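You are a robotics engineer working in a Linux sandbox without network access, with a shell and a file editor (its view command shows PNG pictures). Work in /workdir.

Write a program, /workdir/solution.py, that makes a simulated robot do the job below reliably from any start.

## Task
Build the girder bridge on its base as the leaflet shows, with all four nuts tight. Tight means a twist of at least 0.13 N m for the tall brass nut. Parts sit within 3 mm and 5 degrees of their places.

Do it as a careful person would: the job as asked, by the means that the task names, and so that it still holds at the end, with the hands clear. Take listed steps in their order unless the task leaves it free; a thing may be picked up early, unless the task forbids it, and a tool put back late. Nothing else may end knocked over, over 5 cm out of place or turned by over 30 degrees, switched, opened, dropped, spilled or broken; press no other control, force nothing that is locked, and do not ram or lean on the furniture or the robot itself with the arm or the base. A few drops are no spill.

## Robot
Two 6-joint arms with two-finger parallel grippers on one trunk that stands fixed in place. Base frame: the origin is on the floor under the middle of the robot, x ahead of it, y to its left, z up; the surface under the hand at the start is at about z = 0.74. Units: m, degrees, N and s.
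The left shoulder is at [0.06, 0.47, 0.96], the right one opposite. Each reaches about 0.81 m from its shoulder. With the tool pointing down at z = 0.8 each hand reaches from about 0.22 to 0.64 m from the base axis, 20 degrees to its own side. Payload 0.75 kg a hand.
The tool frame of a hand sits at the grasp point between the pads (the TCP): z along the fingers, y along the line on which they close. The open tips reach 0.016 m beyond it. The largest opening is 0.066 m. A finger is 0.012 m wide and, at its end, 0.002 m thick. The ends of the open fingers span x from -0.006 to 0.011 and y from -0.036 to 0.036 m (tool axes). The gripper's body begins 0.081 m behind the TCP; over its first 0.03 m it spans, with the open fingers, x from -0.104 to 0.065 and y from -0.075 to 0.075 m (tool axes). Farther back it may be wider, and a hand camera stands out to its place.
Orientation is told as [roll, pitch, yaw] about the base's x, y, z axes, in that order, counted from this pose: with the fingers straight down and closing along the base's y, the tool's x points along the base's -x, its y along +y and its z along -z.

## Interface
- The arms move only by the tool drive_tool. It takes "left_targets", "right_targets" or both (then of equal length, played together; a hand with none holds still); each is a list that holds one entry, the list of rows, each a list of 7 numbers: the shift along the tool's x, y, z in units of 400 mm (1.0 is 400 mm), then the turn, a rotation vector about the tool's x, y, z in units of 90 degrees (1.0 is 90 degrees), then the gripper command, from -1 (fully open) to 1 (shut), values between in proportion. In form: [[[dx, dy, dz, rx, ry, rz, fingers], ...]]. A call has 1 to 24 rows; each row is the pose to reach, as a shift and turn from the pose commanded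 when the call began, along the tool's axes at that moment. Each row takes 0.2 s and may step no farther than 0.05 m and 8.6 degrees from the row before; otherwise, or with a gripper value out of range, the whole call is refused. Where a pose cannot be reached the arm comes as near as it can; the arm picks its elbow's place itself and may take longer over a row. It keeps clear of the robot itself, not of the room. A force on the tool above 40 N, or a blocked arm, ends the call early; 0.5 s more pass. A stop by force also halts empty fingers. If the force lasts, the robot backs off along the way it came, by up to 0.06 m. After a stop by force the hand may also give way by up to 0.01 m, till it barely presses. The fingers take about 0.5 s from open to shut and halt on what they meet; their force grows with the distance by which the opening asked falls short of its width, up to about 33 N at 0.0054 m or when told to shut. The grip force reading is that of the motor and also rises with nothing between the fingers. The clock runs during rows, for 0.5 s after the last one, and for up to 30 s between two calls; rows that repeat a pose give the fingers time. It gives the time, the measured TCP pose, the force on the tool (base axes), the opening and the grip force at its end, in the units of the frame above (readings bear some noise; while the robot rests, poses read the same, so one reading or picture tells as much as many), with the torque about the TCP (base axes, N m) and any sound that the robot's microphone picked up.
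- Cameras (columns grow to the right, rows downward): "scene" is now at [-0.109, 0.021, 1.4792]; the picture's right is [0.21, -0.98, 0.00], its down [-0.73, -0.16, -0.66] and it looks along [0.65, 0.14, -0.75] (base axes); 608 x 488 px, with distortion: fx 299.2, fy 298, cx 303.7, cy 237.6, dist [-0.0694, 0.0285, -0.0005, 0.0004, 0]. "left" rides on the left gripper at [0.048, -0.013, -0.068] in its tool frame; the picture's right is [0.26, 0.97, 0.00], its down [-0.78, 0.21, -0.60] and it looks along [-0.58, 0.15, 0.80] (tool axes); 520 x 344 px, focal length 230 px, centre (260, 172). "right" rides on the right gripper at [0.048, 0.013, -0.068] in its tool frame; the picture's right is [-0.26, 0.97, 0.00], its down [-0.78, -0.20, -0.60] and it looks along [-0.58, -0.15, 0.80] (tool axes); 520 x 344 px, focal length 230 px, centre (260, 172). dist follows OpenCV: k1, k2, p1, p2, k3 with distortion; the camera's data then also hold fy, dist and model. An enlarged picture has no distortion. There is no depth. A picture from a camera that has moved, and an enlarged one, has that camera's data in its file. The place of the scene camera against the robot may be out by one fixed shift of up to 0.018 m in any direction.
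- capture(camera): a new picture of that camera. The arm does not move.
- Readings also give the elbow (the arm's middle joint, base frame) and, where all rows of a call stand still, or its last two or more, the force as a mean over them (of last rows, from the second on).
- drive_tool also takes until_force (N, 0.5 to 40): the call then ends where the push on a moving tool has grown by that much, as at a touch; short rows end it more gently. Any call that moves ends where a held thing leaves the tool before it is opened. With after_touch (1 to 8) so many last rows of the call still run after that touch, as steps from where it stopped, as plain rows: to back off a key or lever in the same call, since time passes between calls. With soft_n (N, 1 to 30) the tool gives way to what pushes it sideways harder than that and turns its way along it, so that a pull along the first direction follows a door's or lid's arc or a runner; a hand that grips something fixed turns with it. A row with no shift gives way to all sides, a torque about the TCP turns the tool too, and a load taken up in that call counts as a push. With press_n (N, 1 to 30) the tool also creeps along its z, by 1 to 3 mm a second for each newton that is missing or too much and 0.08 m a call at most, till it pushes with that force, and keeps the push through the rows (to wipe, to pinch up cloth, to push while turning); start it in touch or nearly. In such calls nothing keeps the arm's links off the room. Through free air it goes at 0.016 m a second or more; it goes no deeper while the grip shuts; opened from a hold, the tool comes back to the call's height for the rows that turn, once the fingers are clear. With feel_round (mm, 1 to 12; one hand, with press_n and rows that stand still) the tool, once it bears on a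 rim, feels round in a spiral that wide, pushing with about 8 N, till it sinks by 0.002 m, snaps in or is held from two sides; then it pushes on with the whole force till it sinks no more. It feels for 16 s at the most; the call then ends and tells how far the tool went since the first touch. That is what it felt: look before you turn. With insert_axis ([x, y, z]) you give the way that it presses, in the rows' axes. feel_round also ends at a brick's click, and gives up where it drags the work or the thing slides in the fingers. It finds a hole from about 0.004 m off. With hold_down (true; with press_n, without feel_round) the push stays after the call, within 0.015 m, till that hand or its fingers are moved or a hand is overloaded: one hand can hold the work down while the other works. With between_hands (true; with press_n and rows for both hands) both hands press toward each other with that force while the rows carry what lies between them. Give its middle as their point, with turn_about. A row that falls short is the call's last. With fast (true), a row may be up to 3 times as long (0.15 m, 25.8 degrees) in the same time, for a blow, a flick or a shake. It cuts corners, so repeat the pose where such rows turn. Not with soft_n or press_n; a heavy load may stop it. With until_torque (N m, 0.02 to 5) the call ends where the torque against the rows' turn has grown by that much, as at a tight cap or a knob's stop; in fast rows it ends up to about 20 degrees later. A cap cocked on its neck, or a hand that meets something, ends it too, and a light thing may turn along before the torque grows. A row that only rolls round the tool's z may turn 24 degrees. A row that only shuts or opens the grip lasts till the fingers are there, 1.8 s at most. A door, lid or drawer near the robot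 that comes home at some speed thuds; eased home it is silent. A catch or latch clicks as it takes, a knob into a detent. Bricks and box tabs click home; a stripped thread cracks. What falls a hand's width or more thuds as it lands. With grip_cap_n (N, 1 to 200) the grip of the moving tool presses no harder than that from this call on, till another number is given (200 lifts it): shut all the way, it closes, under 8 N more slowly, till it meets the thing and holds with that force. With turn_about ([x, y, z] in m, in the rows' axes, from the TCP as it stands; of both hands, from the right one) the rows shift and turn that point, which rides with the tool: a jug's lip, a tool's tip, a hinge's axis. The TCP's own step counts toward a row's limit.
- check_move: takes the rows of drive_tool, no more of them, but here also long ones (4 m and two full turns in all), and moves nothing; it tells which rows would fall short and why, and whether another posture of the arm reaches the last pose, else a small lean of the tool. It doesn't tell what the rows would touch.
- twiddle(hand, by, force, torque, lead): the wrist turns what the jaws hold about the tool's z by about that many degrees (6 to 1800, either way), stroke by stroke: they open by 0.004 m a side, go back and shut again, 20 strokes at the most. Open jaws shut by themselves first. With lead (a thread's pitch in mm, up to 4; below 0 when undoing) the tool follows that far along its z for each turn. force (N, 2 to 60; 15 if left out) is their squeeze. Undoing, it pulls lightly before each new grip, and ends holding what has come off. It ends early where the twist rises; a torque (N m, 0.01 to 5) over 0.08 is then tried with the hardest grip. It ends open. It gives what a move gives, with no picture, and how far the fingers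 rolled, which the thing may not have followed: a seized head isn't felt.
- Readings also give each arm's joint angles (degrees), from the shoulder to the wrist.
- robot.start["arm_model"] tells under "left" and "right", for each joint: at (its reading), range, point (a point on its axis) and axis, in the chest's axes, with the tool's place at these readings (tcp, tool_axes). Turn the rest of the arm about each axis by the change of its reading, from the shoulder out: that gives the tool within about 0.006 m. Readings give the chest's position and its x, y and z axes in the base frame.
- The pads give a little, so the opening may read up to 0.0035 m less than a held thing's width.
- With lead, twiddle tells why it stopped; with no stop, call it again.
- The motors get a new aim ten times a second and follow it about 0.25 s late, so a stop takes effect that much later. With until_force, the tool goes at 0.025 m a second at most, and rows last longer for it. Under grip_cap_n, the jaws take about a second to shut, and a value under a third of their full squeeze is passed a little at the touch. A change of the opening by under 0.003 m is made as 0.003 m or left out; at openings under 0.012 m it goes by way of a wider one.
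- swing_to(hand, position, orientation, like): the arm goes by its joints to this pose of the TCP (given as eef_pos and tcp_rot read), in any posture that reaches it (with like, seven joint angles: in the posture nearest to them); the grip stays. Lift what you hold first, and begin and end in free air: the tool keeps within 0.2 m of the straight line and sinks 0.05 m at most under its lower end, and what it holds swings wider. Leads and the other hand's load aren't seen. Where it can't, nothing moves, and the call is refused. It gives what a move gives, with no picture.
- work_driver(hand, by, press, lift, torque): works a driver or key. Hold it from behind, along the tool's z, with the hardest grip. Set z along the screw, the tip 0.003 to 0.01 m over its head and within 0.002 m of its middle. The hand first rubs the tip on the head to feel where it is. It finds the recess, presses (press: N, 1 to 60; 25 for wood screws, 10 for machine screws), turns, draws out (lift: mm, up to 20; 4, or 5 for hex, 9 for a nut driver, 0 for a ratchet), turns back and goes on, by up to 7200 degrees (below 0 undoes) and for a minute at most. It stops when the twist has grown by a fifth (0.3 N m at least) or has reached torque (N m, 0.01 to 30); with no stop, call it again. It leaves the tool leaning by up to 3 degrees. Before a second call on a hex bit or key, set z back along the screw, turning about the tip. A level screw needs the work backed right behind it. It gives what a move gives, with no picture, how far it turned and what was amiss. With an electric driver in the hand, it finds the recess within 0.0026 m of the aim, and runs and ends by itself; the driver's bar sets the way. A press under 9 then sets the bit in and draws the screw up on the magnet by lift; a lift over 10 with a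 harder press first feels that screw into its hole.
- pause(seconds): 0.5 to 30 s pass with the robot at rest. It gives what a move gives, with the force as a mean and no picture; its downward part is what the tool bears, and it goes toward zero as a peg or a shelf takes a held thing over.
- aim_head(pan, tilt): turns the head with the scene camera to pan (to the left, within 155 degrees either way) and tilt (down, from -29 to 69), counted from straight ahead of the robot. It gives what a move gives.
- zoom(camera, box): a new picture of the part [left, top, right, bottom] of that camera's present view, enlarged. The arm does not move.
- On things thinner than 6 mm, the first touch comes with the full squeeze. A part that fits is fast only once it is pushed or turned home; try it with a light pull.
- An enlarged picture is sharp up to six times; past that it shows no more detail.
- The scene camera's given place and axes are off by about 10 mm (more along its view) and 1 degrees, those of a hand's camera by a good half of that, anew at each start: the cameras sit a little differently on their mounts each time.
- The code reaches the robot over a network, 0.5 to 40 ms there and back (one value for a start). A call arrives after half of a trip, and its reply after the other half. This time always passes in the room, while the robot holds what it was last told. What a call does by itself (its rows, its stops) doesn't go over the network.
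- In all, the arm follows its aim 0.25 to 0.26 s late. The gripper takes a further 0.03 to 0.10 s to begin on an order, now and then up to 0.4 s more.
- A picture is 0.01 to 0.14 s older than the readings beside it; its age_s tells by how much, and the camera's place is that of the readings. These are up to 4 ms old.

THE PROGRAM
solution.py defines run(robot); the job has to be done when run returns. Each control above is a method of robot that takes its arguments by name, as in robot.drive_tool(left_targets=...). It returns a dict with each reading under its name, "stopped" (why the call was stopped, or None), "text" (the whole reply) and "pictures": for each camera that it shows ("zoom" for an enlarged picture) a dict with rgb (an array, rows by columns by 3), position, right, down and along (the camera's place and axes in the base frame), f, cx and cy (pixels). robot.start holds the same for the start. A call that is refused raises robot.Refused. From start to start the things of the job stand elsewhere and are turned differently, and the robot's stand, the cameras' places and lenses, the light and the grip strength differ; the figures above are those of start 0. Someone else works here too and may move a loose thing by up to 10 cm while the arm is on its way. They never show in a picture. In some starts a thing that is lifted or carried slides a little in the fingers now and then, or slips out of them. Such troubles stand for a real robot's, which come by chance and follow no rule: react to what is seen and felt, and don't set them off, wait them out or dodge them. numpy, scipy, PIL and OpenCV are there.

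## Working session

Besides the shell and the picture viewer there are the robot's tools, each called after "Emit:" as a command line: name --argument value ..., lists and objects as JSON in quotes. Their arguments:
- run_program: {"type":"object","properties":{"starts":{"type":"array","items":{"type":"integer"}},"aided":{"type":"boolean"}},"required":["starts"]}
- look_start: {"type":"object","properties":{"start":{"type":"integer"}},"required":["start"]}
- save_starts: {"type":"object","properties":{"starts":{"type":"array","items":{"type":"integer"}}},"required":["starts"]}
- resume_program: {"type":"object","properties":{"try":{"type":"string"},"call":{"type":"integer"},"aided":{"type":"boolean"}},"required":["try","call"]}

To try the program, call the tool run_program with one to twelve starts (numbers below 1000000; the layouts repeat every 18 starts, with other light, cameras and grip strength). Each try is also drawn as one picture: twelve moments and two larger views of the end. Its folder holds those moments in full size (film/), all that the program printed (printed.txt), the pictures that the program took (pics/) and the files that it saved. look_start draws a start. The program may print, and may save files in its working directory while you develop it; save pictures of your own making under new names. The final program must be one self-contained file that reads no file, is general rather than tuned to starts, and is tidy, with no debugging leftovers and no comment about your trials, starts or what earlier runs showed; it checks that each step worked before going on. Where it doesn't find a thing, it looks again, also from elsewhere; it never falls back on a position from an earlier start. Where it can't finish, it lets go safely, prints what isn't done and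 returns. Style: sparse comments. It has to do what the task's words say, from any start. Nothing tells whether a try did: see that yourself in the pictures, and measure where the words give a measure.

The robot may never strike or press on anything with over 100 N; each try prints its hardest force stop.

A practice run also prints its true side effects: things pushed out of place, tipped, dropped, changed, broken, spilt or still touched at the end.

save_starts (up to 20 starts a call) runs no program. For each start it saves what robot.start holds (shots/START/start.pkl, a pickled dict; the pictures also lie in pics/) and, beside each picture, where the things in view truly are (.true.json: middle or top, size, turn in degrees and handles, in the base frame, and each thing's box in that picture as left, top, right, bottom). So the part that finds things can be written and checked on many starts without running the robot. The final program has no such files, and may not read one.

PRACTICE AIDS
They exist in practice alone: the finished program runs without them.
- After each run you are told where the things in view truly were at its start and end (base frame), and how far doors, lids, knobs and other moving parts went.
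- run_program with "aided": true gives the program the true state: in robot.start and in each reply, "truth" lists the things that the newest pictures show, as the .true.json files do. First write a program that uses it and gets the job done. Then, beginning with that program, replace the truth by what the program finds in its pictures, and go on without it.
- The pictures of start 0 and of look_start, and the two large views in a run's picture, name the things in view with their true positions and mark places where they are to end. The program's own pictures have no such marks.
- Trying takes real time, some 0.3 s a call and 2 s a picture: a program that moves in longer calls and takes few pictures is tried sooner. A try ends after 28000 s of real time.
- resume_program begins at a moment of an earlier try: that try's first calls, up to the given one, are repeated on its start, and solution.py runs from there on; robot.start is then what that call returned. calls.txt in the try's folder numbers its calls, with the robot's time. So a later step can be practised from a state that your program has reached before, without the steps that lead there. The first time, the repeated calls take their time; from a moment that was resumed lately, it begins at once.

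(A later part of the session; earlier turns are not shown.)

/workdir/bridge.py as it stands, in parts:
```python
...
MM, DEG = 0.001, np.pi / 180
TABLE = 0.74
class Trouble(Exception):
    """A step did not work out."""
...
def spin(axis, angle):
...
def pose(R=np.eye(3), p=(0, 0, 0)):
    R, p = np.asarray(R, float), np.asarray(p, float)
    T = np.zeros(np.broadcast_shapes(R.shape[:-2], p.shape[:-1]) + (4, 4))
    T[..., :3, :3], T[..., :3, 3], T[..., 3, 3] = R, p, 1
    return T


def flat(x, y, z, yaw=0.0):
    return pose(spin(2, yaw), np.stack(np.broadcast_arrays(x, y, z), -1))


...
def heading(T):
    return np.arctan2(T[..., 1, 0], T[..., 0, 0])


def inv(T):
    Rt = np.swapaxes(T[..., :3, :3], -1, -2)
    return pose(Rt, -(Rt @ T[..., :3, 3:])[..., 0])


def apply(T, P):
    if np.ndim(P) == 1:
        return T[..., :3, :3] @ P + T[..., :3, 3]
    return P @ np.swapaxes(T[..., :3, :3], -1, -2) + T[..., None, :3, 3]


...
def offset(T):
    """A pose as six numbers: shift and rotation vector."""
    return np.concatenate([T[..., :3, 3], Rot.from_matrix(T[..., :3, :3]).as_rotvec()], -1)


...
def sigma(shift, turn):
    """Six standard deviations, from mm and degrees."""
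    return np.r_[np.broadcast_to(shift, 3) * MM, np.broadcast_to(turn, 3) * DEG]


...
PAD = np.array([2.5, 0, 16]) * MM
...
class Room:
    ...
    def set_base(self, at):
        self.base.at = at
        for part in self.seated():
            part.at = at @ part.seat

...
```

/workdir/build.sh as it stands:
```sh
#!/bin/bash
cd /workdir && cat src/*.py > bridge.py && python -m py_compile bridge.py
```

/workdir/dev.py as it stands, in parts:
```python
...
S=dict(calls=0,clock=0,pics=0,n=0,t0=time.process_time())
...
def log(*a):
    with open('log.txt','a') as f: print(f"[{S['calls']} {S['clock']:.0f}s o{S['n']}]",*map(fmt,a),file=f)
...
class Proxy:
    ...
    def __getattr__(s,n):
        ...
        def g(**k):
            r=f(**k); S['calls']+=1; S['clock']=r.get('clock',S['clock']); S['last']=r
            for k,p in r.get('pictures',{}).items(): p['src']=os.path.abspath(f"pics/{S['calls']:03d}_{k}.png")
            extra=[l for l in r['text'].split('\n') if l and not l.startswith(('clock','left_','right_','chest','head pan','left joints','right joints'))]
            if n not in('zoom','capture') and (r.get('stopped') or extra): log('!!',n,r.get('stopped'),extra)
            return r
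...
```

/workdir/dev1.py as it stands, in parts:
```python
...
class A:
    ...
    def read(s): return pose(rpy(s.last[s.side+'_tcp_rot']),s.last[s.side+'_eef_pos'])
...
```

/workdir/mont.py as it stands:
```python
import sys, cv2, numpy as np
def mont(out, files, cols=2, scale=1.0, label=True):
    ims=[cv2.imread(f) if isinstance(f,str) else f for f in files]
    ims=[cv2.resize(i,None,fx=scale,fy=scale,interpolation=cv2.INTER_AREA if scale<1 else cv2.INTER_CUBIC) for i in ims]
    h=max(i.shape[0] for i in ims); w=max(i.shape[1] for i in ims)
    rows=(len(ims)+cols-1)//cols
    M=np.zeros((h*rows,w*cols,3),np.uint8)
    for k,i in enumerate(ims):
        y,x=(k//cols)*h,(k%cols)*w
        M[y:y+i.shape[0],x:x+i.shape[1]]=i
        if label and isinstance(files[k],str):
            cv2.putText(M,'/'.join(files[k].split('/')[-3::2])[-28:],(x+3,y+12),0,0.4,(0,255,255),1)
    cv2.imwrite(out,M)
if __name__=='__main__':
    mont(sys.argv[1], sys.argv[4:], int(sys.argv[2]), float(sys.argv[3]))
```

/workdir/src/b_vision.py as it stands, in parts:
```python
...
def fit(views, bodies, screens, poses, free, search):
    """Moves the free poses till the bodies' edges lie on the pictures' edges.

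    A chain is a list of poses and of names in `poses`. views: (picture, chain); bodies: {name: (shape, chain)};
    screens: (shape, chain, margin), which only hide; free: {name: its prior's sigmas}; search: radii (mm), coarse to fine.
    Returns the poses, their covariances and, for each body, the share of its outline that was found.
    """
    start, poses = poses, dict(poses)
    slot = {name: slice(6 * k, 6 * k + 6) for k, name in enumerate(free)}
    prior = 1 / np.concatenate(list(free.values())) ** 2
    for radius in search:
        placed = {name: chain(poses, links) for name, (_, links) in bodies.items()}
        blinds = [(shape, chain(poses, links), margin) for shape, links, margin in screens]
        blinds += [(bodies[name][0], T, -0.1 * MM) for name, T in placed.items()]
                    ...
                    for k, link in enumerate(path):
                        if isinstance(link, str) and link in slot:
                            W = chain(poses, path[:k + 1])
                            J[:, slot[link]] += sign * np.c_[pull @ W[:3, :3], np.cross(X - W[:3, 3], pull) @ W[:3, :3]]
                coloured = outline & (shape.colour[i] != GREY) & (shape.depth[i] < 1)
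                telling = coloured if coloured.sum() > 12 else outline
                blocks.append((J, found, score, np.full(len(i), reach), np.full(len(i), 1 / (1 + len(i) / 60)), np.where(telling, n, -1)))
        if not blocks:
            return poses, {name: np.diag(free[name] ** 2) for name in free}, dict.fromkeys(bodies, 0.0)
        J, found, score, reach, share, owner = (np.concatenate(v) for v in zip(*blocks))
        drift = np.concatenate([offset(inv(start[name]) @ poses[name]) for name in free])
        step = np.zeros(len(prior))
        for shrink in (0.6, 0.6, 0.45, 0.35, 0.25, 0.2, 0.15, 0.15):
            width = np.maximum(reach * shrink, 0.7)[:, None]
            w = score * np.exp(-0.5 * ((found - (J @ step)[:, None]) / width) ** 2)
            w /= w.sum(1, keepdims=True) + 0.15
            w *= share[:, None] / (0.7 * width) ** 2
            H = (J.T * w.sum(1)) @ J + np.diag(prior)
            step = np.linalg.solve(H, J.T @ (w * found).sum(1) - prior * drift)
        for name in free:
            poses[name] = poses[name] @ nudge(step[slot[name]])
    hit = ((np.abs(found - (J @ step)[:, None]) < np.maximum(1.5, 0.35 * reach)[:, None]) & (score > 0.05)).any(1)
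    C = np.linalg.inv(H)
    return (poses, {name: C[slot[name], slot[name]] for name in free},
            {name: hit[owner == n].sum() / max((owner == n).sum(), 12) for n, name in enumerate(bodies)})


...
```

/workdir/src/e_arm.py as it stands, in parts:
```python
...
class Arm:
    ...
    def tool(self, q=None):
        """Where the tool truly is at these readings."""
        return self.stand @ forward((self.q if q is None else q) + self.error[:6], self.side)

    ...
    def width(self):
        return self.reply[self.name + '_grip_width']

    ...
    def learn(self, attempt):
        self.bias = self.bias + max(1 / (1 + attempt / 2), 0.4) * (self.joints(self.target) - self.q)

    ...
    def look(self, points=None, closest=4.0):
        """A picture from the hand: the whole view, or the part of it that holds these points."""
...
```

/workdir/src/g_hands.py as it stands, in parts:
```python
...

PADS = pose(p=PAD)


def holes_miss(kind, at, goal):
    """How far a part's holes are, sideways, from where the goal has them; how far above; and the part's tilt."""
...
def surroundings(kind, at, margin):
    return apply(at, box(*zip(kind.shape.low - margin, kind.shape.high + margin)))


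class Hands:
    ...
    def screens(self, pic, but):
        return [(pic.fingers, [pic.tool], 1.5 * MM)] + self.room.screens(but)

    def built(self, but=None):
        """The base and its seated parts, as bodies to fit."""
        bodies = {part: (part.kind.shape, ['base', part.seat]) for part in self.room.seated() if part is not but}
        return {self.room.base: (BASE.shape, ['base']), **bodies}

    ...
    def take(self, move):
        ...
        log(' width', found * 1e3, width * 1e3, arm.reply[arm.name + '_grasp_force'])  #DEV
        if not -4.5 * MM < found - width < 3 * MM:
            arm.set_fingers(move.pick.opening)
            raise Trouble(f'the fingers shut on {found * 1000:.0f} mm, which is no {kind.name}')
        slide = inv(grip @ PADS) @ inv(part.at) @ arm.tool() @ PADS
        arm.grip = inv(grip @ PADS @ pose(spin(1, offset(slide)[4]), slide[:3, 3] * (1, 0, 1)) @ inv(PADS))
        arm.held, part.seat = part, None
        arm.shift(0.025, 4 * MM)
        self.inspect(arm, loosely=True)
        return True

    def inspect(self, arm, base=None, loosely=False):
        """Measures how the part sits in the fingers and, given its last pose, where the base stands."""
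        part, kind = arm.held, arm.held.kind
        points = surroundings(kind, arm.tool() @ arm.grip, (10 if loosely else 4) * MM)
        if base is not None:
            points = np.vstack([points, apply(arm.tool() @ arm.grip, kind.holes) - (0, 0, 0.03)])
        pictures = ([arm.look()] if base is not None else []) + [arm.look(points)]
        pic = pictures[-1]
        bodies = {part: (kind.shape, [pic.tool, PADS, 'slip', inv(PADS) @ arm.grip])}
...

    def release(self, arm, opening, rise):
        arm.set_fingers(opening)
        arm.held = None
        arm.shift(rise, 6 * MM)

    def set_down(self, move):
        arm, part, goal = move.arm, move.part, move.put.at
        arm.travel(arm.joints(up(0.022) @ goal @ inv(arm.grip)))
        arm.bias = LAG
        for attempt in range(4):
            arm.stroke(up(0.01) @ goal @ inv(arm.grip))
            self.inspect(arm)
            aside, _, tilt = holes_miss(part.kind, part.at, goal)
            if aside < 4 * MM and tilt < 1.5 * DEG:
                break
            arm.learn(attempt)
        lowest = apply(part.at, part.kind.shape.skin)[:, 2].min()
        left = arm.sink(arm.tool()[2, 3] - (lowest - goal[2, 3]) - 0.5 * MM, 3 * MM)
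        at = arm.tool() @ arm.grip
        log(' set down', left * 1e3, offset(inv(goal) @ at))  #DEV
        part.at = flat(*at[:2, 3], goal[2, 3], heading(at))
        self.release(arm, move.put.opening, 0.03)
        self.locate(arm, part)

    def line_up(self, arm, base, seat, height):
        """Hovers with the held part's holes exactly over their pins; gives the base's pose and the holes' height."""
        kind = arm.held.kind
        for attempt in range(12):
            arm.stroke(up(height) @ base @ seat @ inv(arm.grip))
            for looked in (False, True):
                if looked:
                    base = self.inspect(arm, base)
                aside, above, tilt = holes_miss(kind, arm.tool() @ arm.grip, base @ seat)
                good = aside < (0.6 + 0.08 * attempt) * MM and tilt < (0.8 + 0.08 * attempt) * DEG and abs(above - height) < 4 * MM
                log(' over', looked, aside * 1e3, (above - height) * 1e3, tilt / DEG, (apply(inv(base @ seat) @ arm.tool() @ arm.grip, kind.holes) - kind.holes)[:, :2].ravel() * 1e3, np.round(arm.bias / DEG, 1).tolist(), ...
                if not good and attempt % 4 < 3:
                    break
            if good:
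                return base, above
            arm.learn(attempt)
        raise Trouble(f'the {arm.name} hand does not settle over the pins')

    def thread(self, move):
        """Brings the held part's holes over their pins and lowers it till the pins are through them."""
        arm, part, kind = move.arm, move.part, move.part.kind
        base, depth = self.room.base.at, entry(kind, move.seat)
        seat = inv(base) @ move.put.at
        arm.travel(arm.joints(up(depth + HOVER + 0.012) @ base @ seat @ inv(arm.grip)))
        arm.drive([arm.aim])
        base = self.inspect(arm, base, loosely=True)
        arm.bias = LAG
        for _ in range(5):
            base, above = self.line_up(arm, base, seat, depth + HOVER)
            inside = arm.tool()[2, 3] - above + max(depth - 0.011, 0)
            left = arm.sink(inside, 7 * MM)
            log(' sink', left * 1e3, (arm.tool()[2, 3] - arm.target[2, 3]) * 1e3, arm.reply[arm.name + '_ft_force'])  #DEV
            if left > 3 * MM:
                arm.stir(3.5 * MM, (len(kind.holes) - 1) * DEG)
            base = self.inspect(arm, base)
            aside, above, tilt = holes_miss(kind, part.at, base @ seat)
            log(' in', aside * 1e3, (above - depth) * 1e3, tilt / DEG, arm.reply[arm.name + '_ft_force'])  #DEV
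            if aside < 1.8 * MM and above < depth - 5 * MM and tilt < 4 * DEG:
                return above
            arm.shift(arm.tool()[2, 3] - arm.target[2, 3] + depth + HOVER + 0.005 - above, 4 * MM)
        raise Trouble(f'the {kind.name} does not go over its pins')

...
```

```bash
cd /workdir; head -14 runs/019_start0/log.txt | cut -c1-200; ls runs/019_start0/pics | head; python -c "
from mont import mont
mont('v/a.png',['runs/019_start0/o/%d.jpg'%n for n in (3,4,5,6)],2,1.3)"
```

```text
[343 0s o0] MOVE deck r lean -22 pad [-15.    0.    6.7] c 4.3=2.9+0.1 drop 0 [415.  -19.9]->[535.5 -27.2 793.1] SEAT
[347 508s o1] locate deck 0.85 [ 0.1  0.1  0.3 -0.  -0.   0. ]
[347 508s o1]  align 4.23 [ 4.1  3.1  2.4 -0.6  0.6  0.1] 82.03
[349 511s o2] locate deck 0.86 [-0.2  0.4  0.1 -0.   0.   0. ]
[349 511s o2]  align 1.71 [ 1.  -1.1 -1.   0.2 -0.1  0.1] 82.10
[351 514s o3] locate deck 0.83 [ 0.1 -0.2 -0.  -0.  -0.  -0. ]
[351 514s o3]  align 0.22 [0.3 0.1 0.3 0.  0.  0.1] 81.77
[352 516s o3]  down [ 0.5  0.6  0.3 -0.1  0.1 -0.1] [-0.6 -0.4 -0.5]
[353 517s o3]  width 50.10 50.80 33.40
[355 519s o18]  inspect [('d', 0.78)] [-0.1 -0.   0.1  0.1 -0.1 -0.1] base None
[359 525s o21]  inspect [('d', 0.89), ('b', 0.51)] [-11.6  -0.    4.7  -0.2  -0.    0.1] base [-1.4 -0.9 -0.3 -0.  -0.  -0.2]
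[360 529s o21]  over False 2.31 -3.61 0.67 [-2.2 -0.2 -2.2 -0.8] [0.2, -0.5, -0.2, 0.0, -0.2, -0.2] 46.31
[361 534s o21]  over False 1.02 1.30 0.17 [-0.   0.2 -0.   1. ] [0.2, -1.1, 0.3, 0.5, -0.5, -0.5] 46.79
[362 538s o21]  over False 1.33 -2.93 0.26 [-0.7  0.4 -0.7  1.1] [0.3, -1.0, 0.2, 0.3, -0.6, -0.3] 46.93
385_zoom.json
385_zoom.png
389_zoom.json
389_zoom.png
391_zoom.json
391_zoom.png
394_zoom.json
394_zoom.png
398_zoom.json
398_zoom.png
```

View /workdir/v/a.png

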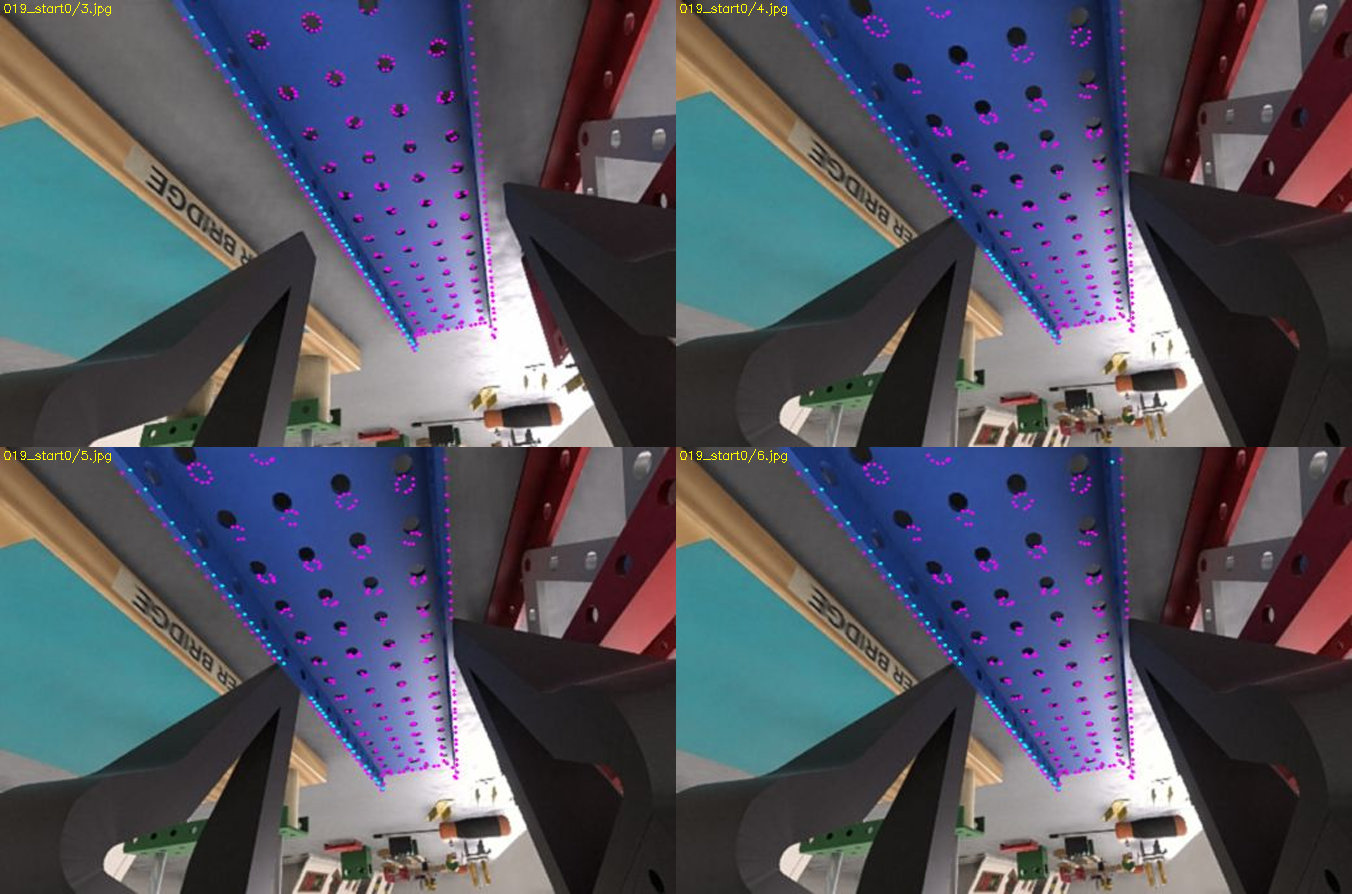

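```bash
cd /workdir; python - <<'E'
s=open('dev.py').read()
s=s.replace("""            for k,p in r.get('pictures',{}).items(): p['src']=os.path.abspath(f"pics/{S['calls']:03d}_{k}.png")
""","""            if n in('zoom','capture'):
                for k,p in r['pictures'].items():
                    os.makedirs('p',exist_ok=True); p['src']=os.path.abspath(f"p/{S['calls']}.png"); cv2.imwrite(p['src'],np.asarray(p['rgb'])[...,::-1],[16,1])
""")
open('dev.py','w').write(s)

s=open('src/g_hands.py').read()
a=s.index("    def inspect(self"); b=s.index("    def release(self")
s=s[:a]+'''    def inspect(self, arm, base=None):
        """Measures how the part sits in the fingers and, given its last pose, where the base stands."""
        part, kind = arm.held, arm.held.kind
        if arm.width() < 1.5 * MM:
            raise Trouble(f'the {kind.name} has slipped out')
        points = surroundings(kind, arm.tool() @ arm.grip, 7 * MM)
        if base is not None:
            points = np.vstack([points, apply(arm.tool() @ arm.grip, kind.holes) - (0, 0, 0.03)])
        pictures = ([arm.look()] if base is not None else []) + [arm.look(points)]
        pic = pictures[-1]
        bodies = {part: (kind.shape, [pic.tool, PADS, 'slip', inv(PADS) @ arm.grip])}
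        best = (-1, 0, None)
        for n, (pivot, x, z) in enumerate(SLIPS):
            poses, _, seen = fit([(pic, [pic.cam])], bodies, self.screens(pic, [part]), {'slip': pose(spin(1, pivot * DEG), (x * MM, 0, z * MM))},
                                 {'slip': sigma((3, 0.8, 3), (2, 8, 2))}, (5, 3, 2, 1, 0.6) if n else (2, 1.5, 1, 0.6))
            best = max(best, (seen[part] - 15 * np.linalg.norm(poses['slip'][:3, 3]), seen[part], poses['slip']), key=lambda b: b[0])
            if best[1] > (0.72 if n == 0 else 0.82):
                break
        _, share, slip = best
        log(' inspect', n, share, offset(slip), arm.width() * 1e3)  #DEV
        if share < 0.5:
            raise Trouble(f'the {kind.name} is not to be seen in the fingers')
        arm.grip = PADS @ slip @ inv(PADS) @ arm.grip
        if kind.round:  # a turn about its own axis cannot be seen
            arm.grip = arm.grip @ flat(0, 0, 0, np.arctan2(-arm.grip[1, 0], arm.grip[1, 1]))
        part.at = pic.tool @ arm.grip
        return None if base is None else self.sight(pictures, base)

    def sight(self, pictures, base):
        """Where the base stands as these hand pictures have it, given its last pose."""
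        bodies = self.built()
        best = (-1, None)
        for search in ((3, 2, 1, 0.6), (8, 6, 4, 3, 2, 1, 0.6), (16, 12, 8, 6, 4, 3, 2, 1, 0.6)):
            poses, _, seen = fit([(pic, [pic.cam]) for pic in pictures], bodies, self.screens(pictures[0], bodies), {'base': base},
                                 {'base': sigma((search[0], search[0], 0.5), (0.1, 0.1, search[0] / 3))}, search)
            if seen[None] > best[0] + 0.05:
                best = seen[None], poses['base']
            if best[0] > 0.65:
                break
        log(' base', search[0], best[0], [(t.kind.name[0], round(float(v), 2)) for t, v in seen.items() if t and v > 0], offset(inv(base) @ best[1]))  #DEV
        if best[0] < 0.45:
            raise Trouble('the base is not where it was')
        self.room.set_base(flat(*best[1][:2, 3], TABLE, heading(best[1])))
        return best[1]

'''+s[b:]
s=s.replace("PADS = pose(p=PAD)\n","""PADS = pose(p=PAD)
# where to look for a part in the fingers: its pivot (degrees) and its slide along the tool's x and z (mm)
SLIPS = [(0, 0, 0)] + [(pivot, x, z) for pivot in (0, -12, 12, -25, 25, -40, 40) for x, z in ((0, 0), (0, 5), (-4, 0), (4, 0)) if pivot == 0 or x == 0]
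""")
s=s.replace("self.inspect(arm, loosely=True)","self.inspect(arm)").replace("self.inspect(arm, base, loosely=True)","self.inspect(arm, base)")
s=s.replace("aside < (0.6 + 0.08 * attempt) * MM and tilt < (0.8 + 0.08 * attempt) * DEG","aside < (0.9 + 0.1 * attempt) * MM and tilt < (0.9 + 0.1 * attempt) * DEG")
s=s.replace("if aside < 1.8 * MM and above < depth - 5 * MM","if aside < 5 * MM and above < depth - 5 * MM")
open('src/g_hands.py','w').write(s)

s=open('src/b_vision.py').read()
s=s.replace("""dict.fromkeys(bodies, 0.0)""","""dict.fromkeys([None, *bodies], 0.0)""")
s=s.replace("""    return (poses, {name: C[slot[name], slot[name]] for name in free},
            {name: hit[owner == n].sum() / max((owner == n).sum(), 12) for n, name in enumerate(bodies)})
""","""    counted = {None: owner >= 0, **{name: owner == n for n, name in enumerate(bodies)}}
    return poses, {name: C[slot[name], slot[name]] for name in free}, {name: hit[k].sum() / max(k.sum(), 12) for name, k in counted.items()}
""")
s=s.replace("for each body, the share of its outline that was found.","for each body and for all (None), the share of the outline that was found.")
open('src/b_vision.py','w').write(s)
s=open('src/e_arm.py').read()
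s=s.replace("max(1 / (1 + attempt / 2), 0.4)","max(1 / (1.2 + attempt), 0.3)")
open('src/e_arm.py','w').write(s)
E
./build.sh
```

```text
(no output)
```

Emit:
resume_program --try "018_start0" --call 343

```text
start 0: the program ran to its end; ended at 561 s after 41 calls; force stops 0; side effects: none; picture: runs/020_start0/film.png
truly, at the start (base frame, m): bridge base middle [0.528, -0.025, 0.798], turned -90.0 degrees; cream pier middle [0.651, 0.213, 0.758], turned 172.0 degrees; cream pier middle [0.695, 0.276, 0.758], turned -94.0 degrees; cream pier middle [0.559, 0.312, 0.758], turned -140.0 degrees; cream pier middle [0.624, 0.13, 0.758], turned 175.0 degrees; green cross girder middle [0.527, 0.168, 0.75], turned 3.0 degrees; green cross girder middle [0.368, 0.154, 0.75], turned -14.0 degrees; blue bridge deck middle [0.413, -0.025, 0.746], turned -90.0 degrees; red side truss middle [0.352, -0.072, 0.77], turned 83.0 degrees; red side truss middle [0.284, 0.038, 0.77], turned 91.0 degrees; yellow top tie middle [0.3, 0.303, 0.746], turned -102.0 degrees; yellow top tie middle [0.406, 0.326, 0.746], turned -105.0 degrees; yellow top tie middle [0.744, 0.364, 0.746], turned 18.0 degrees; yellow top tie middle [0.351, 0.269, 0.746], turned -88.0 degrees; tall brass nut middle [0.476, -0.239, 0.745], turned 135.0 degrees; tall brass nut middle [0.542, -0.232, 0.745], turned -141.0 degrees
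truly, at the end (base frame, m): bridge base middle [0.533, -0.032, 0.798], turned -91.0 degrees; cream pier middle [0.494, -0.133, 0.774], turned -124.0 degrees; cream pier middle [0.496, 0.07, 0.774], turned -171.0 degrees; cream pier middle [0.573, 0.07, 0.774], turned 143.0 degrees; green cross girder middle [0.534, 0.07, 0.792], turned -1.0 degrees; green cross girder middle [0.532, -0.133, 0.792], turned 179.0 degrees; blue bridge deck middle [0.533, -0.031, 0.799], turned -91.0 degrees; red side truss middle [0.352, -0.072, 0.77], turned 83.0 degrees; red side truss middle [0.284, 0.038, 0.77], turned 91.0 degrees; yellow top tie middle [0.3, 0.303, 0.746], turned -102.0 degrees; yellow top tie middle [0.406, 0.326, 0.746], turned -105.0 degrees; yellow top tie middle [0.744, 0.364, 0.746], turned 18.0 degrees; yellow top tie middle [0.351, 0.269, 0.746], turned -88.0 degrees; tall brass nut middle [0.476, -0.239, 0.745], turned 135.0 degrees; tall brass nut middle [0.542, -0.232, 0.745], turned -141.0 degrees; tall brass nut middle [0.455, -0.3, 0.745], turned 158.0 degrees
```

```bash
cd /workdir; cat runs/020_start0/log.txt | cut -c1-170; cat t18.py; cat lay.py | head -30; ls shots | head -30 | tr '\n' ' '; ls *.pkl
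```

```text
[343 0s o0] MOVE deck r lean -22 pad [-15.    0.    6.7] c 4.3=2.9+0.1 drop 0 [415.  -19.9]->[535.5 -27.2 793.1] SEAT
[347 508s o1] locate deck 0.85 [ 0.1  0.3  0.2 -0.  -0.   0.1]
[347 508s o1]  align 4.70 [ 5.2  2.6  2.4 -0.5  0.9  0.1] 81.99
[349 511s o2] locate deck 0.86 [ 0.1  0.2  0.2 -0.   0.  -0. ]
[349 511s o2]  align 2.11 [-1.6 -1.9 -1.6  0.4 -0.8 -0. ] 82.04
[351 514s o3] locate deck 0.79 [-0.1 -0.2 -0.3  0.  -0.   0. ]
[351 514s o3]  align 1.28 [ 1.3  1.   1.1 -0.1  0.2  0.3] 81.87
[352 516s o3]  down [ 0.1  1.  -0.9 -0.1  0.1  0.2] [-1.  -0.4  0.8]
[353 517s o3]  width 50.10 50.80 32.50
[355 519s o4]  inspect 0 0.79 [-0.2 -0.  -0.1  0.1 -0.  -0.1] 50.10
[359 524s o5]  inspect 0 0.97 [ 0.1 -0.  -0.  -0.   0.   0. ] 50.10
[359 524s o8]  base 16 0.49 [('b', 0.51), ('g', 0.08)] [-1.1 -0.8 -0.5 -0.  -0.  -0.2]
[360 529s o8]  over False 2.22 -3.53 0.72 [-2.2 -0.1 -2.2 -0.2] [0.2, -0.5, -0.2, 0.0, -0.2, -0.2] 41.12
[361 533s o8]  over False 1.97 -2.15 0.14 [-0.6  1.2 -0.6  1.9] [0.2, -1.0, 0.3, 0.4, -0.5, -0.4] 42.46
[362 538s o8]  over False 0.52 -2.50 0.24 [-0.1  0.  -0.1  0.5] [0.2, -0.9, -0.1, 0.3, -0.3, -0.2] 41.22
[364 538s o9]  inspect 0 0.93 [ 0.9 -0.   1.9 -0.1  4.1 -0. ] 50.10
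[364 538s o12]  base 16 0.56 [('b', 0.52), ('g', 0.61)] [-0.8  0.1  0.6 -0.   0.   0. ]
[364 538s o12]  over True 1.27 0.79 4.18 [-0.7  0.  -1.2  0.4] [0.2, -0.9, -0.1, 0.3, -0.3, -0.2] 41.13
[365 543s o12]  over False 1.72 1.15 0.41 [-1.1 -0.1 -1.1 -1.3] [0.2, -1.1, 0.0, 0.3, -0.4, -0.2] 46.87
[367 543s o13]  inspect 0 0.94 [ 0.   0.   0.   0.  -0.8 -0. ] 50.10
[367 543s o16]  base 16 0.54 [('b', 0.53), ('g', 0.59)] [-0.  -0.2  0.  -0.   0.   0.1]
[367 543s o16]  over True 1.59 1.36 0.47 [-0.9  0.1 -0.9 -1.3] [0.2, -1.1, 0.0, 0.3, -0.4, -0.2] 46.90
[368 547s o16]  over False 0.80 0.68 0.10 [-0.5 -0.6 -0.5 -0.6] [0.2, -1.1, 0.1, 0.4, -0.5, -0.4] 45.72
[370 547s o17]  inspect 0 0.93 [ 1.  -0.   2.  -0.   4.1 -0. ] 50.10
[370 547s o20]  base 16 0.59 [('b', 0.36), ('g', 0.43)] [ 0.8 -0.1  0.2  0.  -0.  -0. ]
[370 547s o20]  over True 0.96 4.37 4.23 [-0.3 -0.7 -0.8 -0.5] [0.2, -1.1, 0.1, 0.4, -0.5, -0.4] 45.60
[371 552s o20]  over False 0.88 1.45 0.09 [-0.1 -0.3 -0.1  0.9] [0.2, -1.1, 0.2, 0.4, -0.6, -0.4] 51.35
[373 552s o21]  inspect 0 0.92 [ 0.  -0.  -0.   0.1 -0.2  0. ] 50.10
[373 552s o24]  base 16 0.55 [('b', 0.54), ('g', 0.65)] [ 0.  -0.  -0.2 -0.  -0.   0. ]
[373 552s o24]  over True 0.87 2.11 0.33 [ 0.2 -0.1  0.1  0.9] [0.2, -1.1, 0.2, 0.4, -0.6, -0.4] 51.30
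[378 558s o24]  sink 1.44 8.04 [-8.5, -6.6, 7.7]
[380 558s o25]  inspect 0 0.90 [ 0.   0.  -0.  -0.1  0.5 -0. ] 50.10
[380 558s o28]  base 16 0.47 [('b', 0.32), ('g', 0.33)] [-0.3  0.3  0.4  0.   0.   0. ]
[380 558s o28]  in 0.33 -8.47 0.25 [-8.5, -6.6, 7.7]
[380 558s o28]  seat 0.03 8.15 [-8.5, -6.6, 7.7]
[384 561s o29]  check 0.92 [-0.6 -0.6 -0.5  0.2  0.4 -0.3] base 0.58 [ 1.1  0.1  1.5 -0.1 -0.4  0.2]
[384 561s o29] CHECKPOINT  cpu 2.99
import pickle,sys,time
from bridge import *
np.set_printoptions(precision=3,suppress=True,linewidth=170)
class Rb: pass
def setup(s):
    sc,Z,out,txt=pickle.load(open(f'runs/012_start{s}/log.pkl','rb'))
    pic=Picture(stitch(Z)); room=Room(); cam=room.find_base(pic,pic.told)
    for k in (TRUSS,DECK,GIRDER,TIE,PIER,NUT): room.find_parts(pic,cam,k,len(k.seats))
    room.map_clutter(pic,cam)
    rb=Rb(); rb.start=pickle.load(open(f'shots/{s}/start.pkl','rb'))
    return room,[Arm(rb,room,n) for n in ('left','right')]
def show(m):
    k=m.part.kind; g=k.grips[m.grip]
    return f"{k.name} {m.arm.name[0]} lean {k.leans[m.grip]:.0f} x{apply(g,PAD)[0]*1e3:.0f} c {m.cost:.1f}={m.pick.cost:.1f}+{m.put.cost:.1f} drop {m.put.drop*1e3:.0f} {m.pick.at[:2,3]}->{m.put.at[:3,3]} {'SEAT' if m.seat is not None else ''}"
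if __name__=='__main__':
  for s in map(int,sys.argv[1:]):
    room,arms=setup(s); P=Planner(room,arms); print('==',s,room.base.at[:2,3],[len(a.viewpoints(apply(room.base.at,np.array([(x,0,.03) for x in (-.06,0,.06)])),(.22,.28),(10,25,40,52,62))) for a in arms])
    for k in KIT[:3]:
        seats=list(k.seats)
        for it in range(12):
            if not seats: break
            t=time.time(); m=P.to_seat(room.loose(k),seats)
            if m is None: print('  none',k.name,[len(P.picks(a,p)) for a in arms for p in room.loose(k)],[len(P.puts(a,k,st)) for a in arms for st in seats]); break
            print('  ',show(m),round(time.time()-t,1))
            m.part.at=m.put.at
            if m.seat is not None: m.part.seat=m.seat; seats=[x for x in seats if x is not m.seat]
import json,cv2,numpy as np
from mont import mont
def things(s): return json.load(open(f'shots/{s}/pics/000_scene.true.json'))['things']
COL={'bridge base':(90,150,200),'cream pier':(200,230,240),'green cross girder':(40,160,40),'blue bridge deck':(200,80,30),'red side truss':(40,40,220),'yellow top tie':(30,210,230),'tall brass nut':(20,130,200)}
if __name__=='__main__':
    ims=[]
    for s in range(18):
        im=np.full((290,400,3),70,np.uint8)
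        px=lambda x,y:(int((0.5-y)*360),int((0.85-x)*360))
        for sg in (1,-1):
            cv2.circle(im,px(0.06,0.47*sg),int(0.59*360),(120,120,120),1); cv2.circle(im,px(0.06,0.47*sg),int(0.70*360),(95,95,95),1)
        for t in things(s):
            c=np.array(t['centre'][:2]);a=np.radians(t['yaw']);R=np.array([[np.cos(a),-np.sin(a)],[np.sin(a),np.cos(a)]])
            P=np.array([px(*(c+R@np.array([i*t['size'][0],j*t['size'][1]])/2)) for i,j in((1,1),(1,-1),(-1,-1),(-1,1))])
            cv2.fillPoly(im,[P],COL.get(t['name'],(150,150,150)))
        b=things(s)[0]
        cv2.putText(im,f"{s}: {b['centre'][0]:.3f},{b['centre'][1]:.3f},{b['yaw']:.0f}",(3,14),0,0.5,(255,255,255),1)
        ims.append(im[:250])
    mont('v/a.png',ims,4)
    print({t['name'] for s in range(18) for t in things(s)})
0 1 10 11 12 13 14 15 16 17 2 3 4 5 6 7 8 9 cal.pkl
calx.pkl
geo.pkl
geofit.pkl
geofit2.pkl
```

```bash
cd /workdir; python -c "
from mont import mont
mont('v/a.png',['runs/020_start0/o/%d.jpg'%n for n in (10,28)],1,1.3)"
```

```text
(no output)
```

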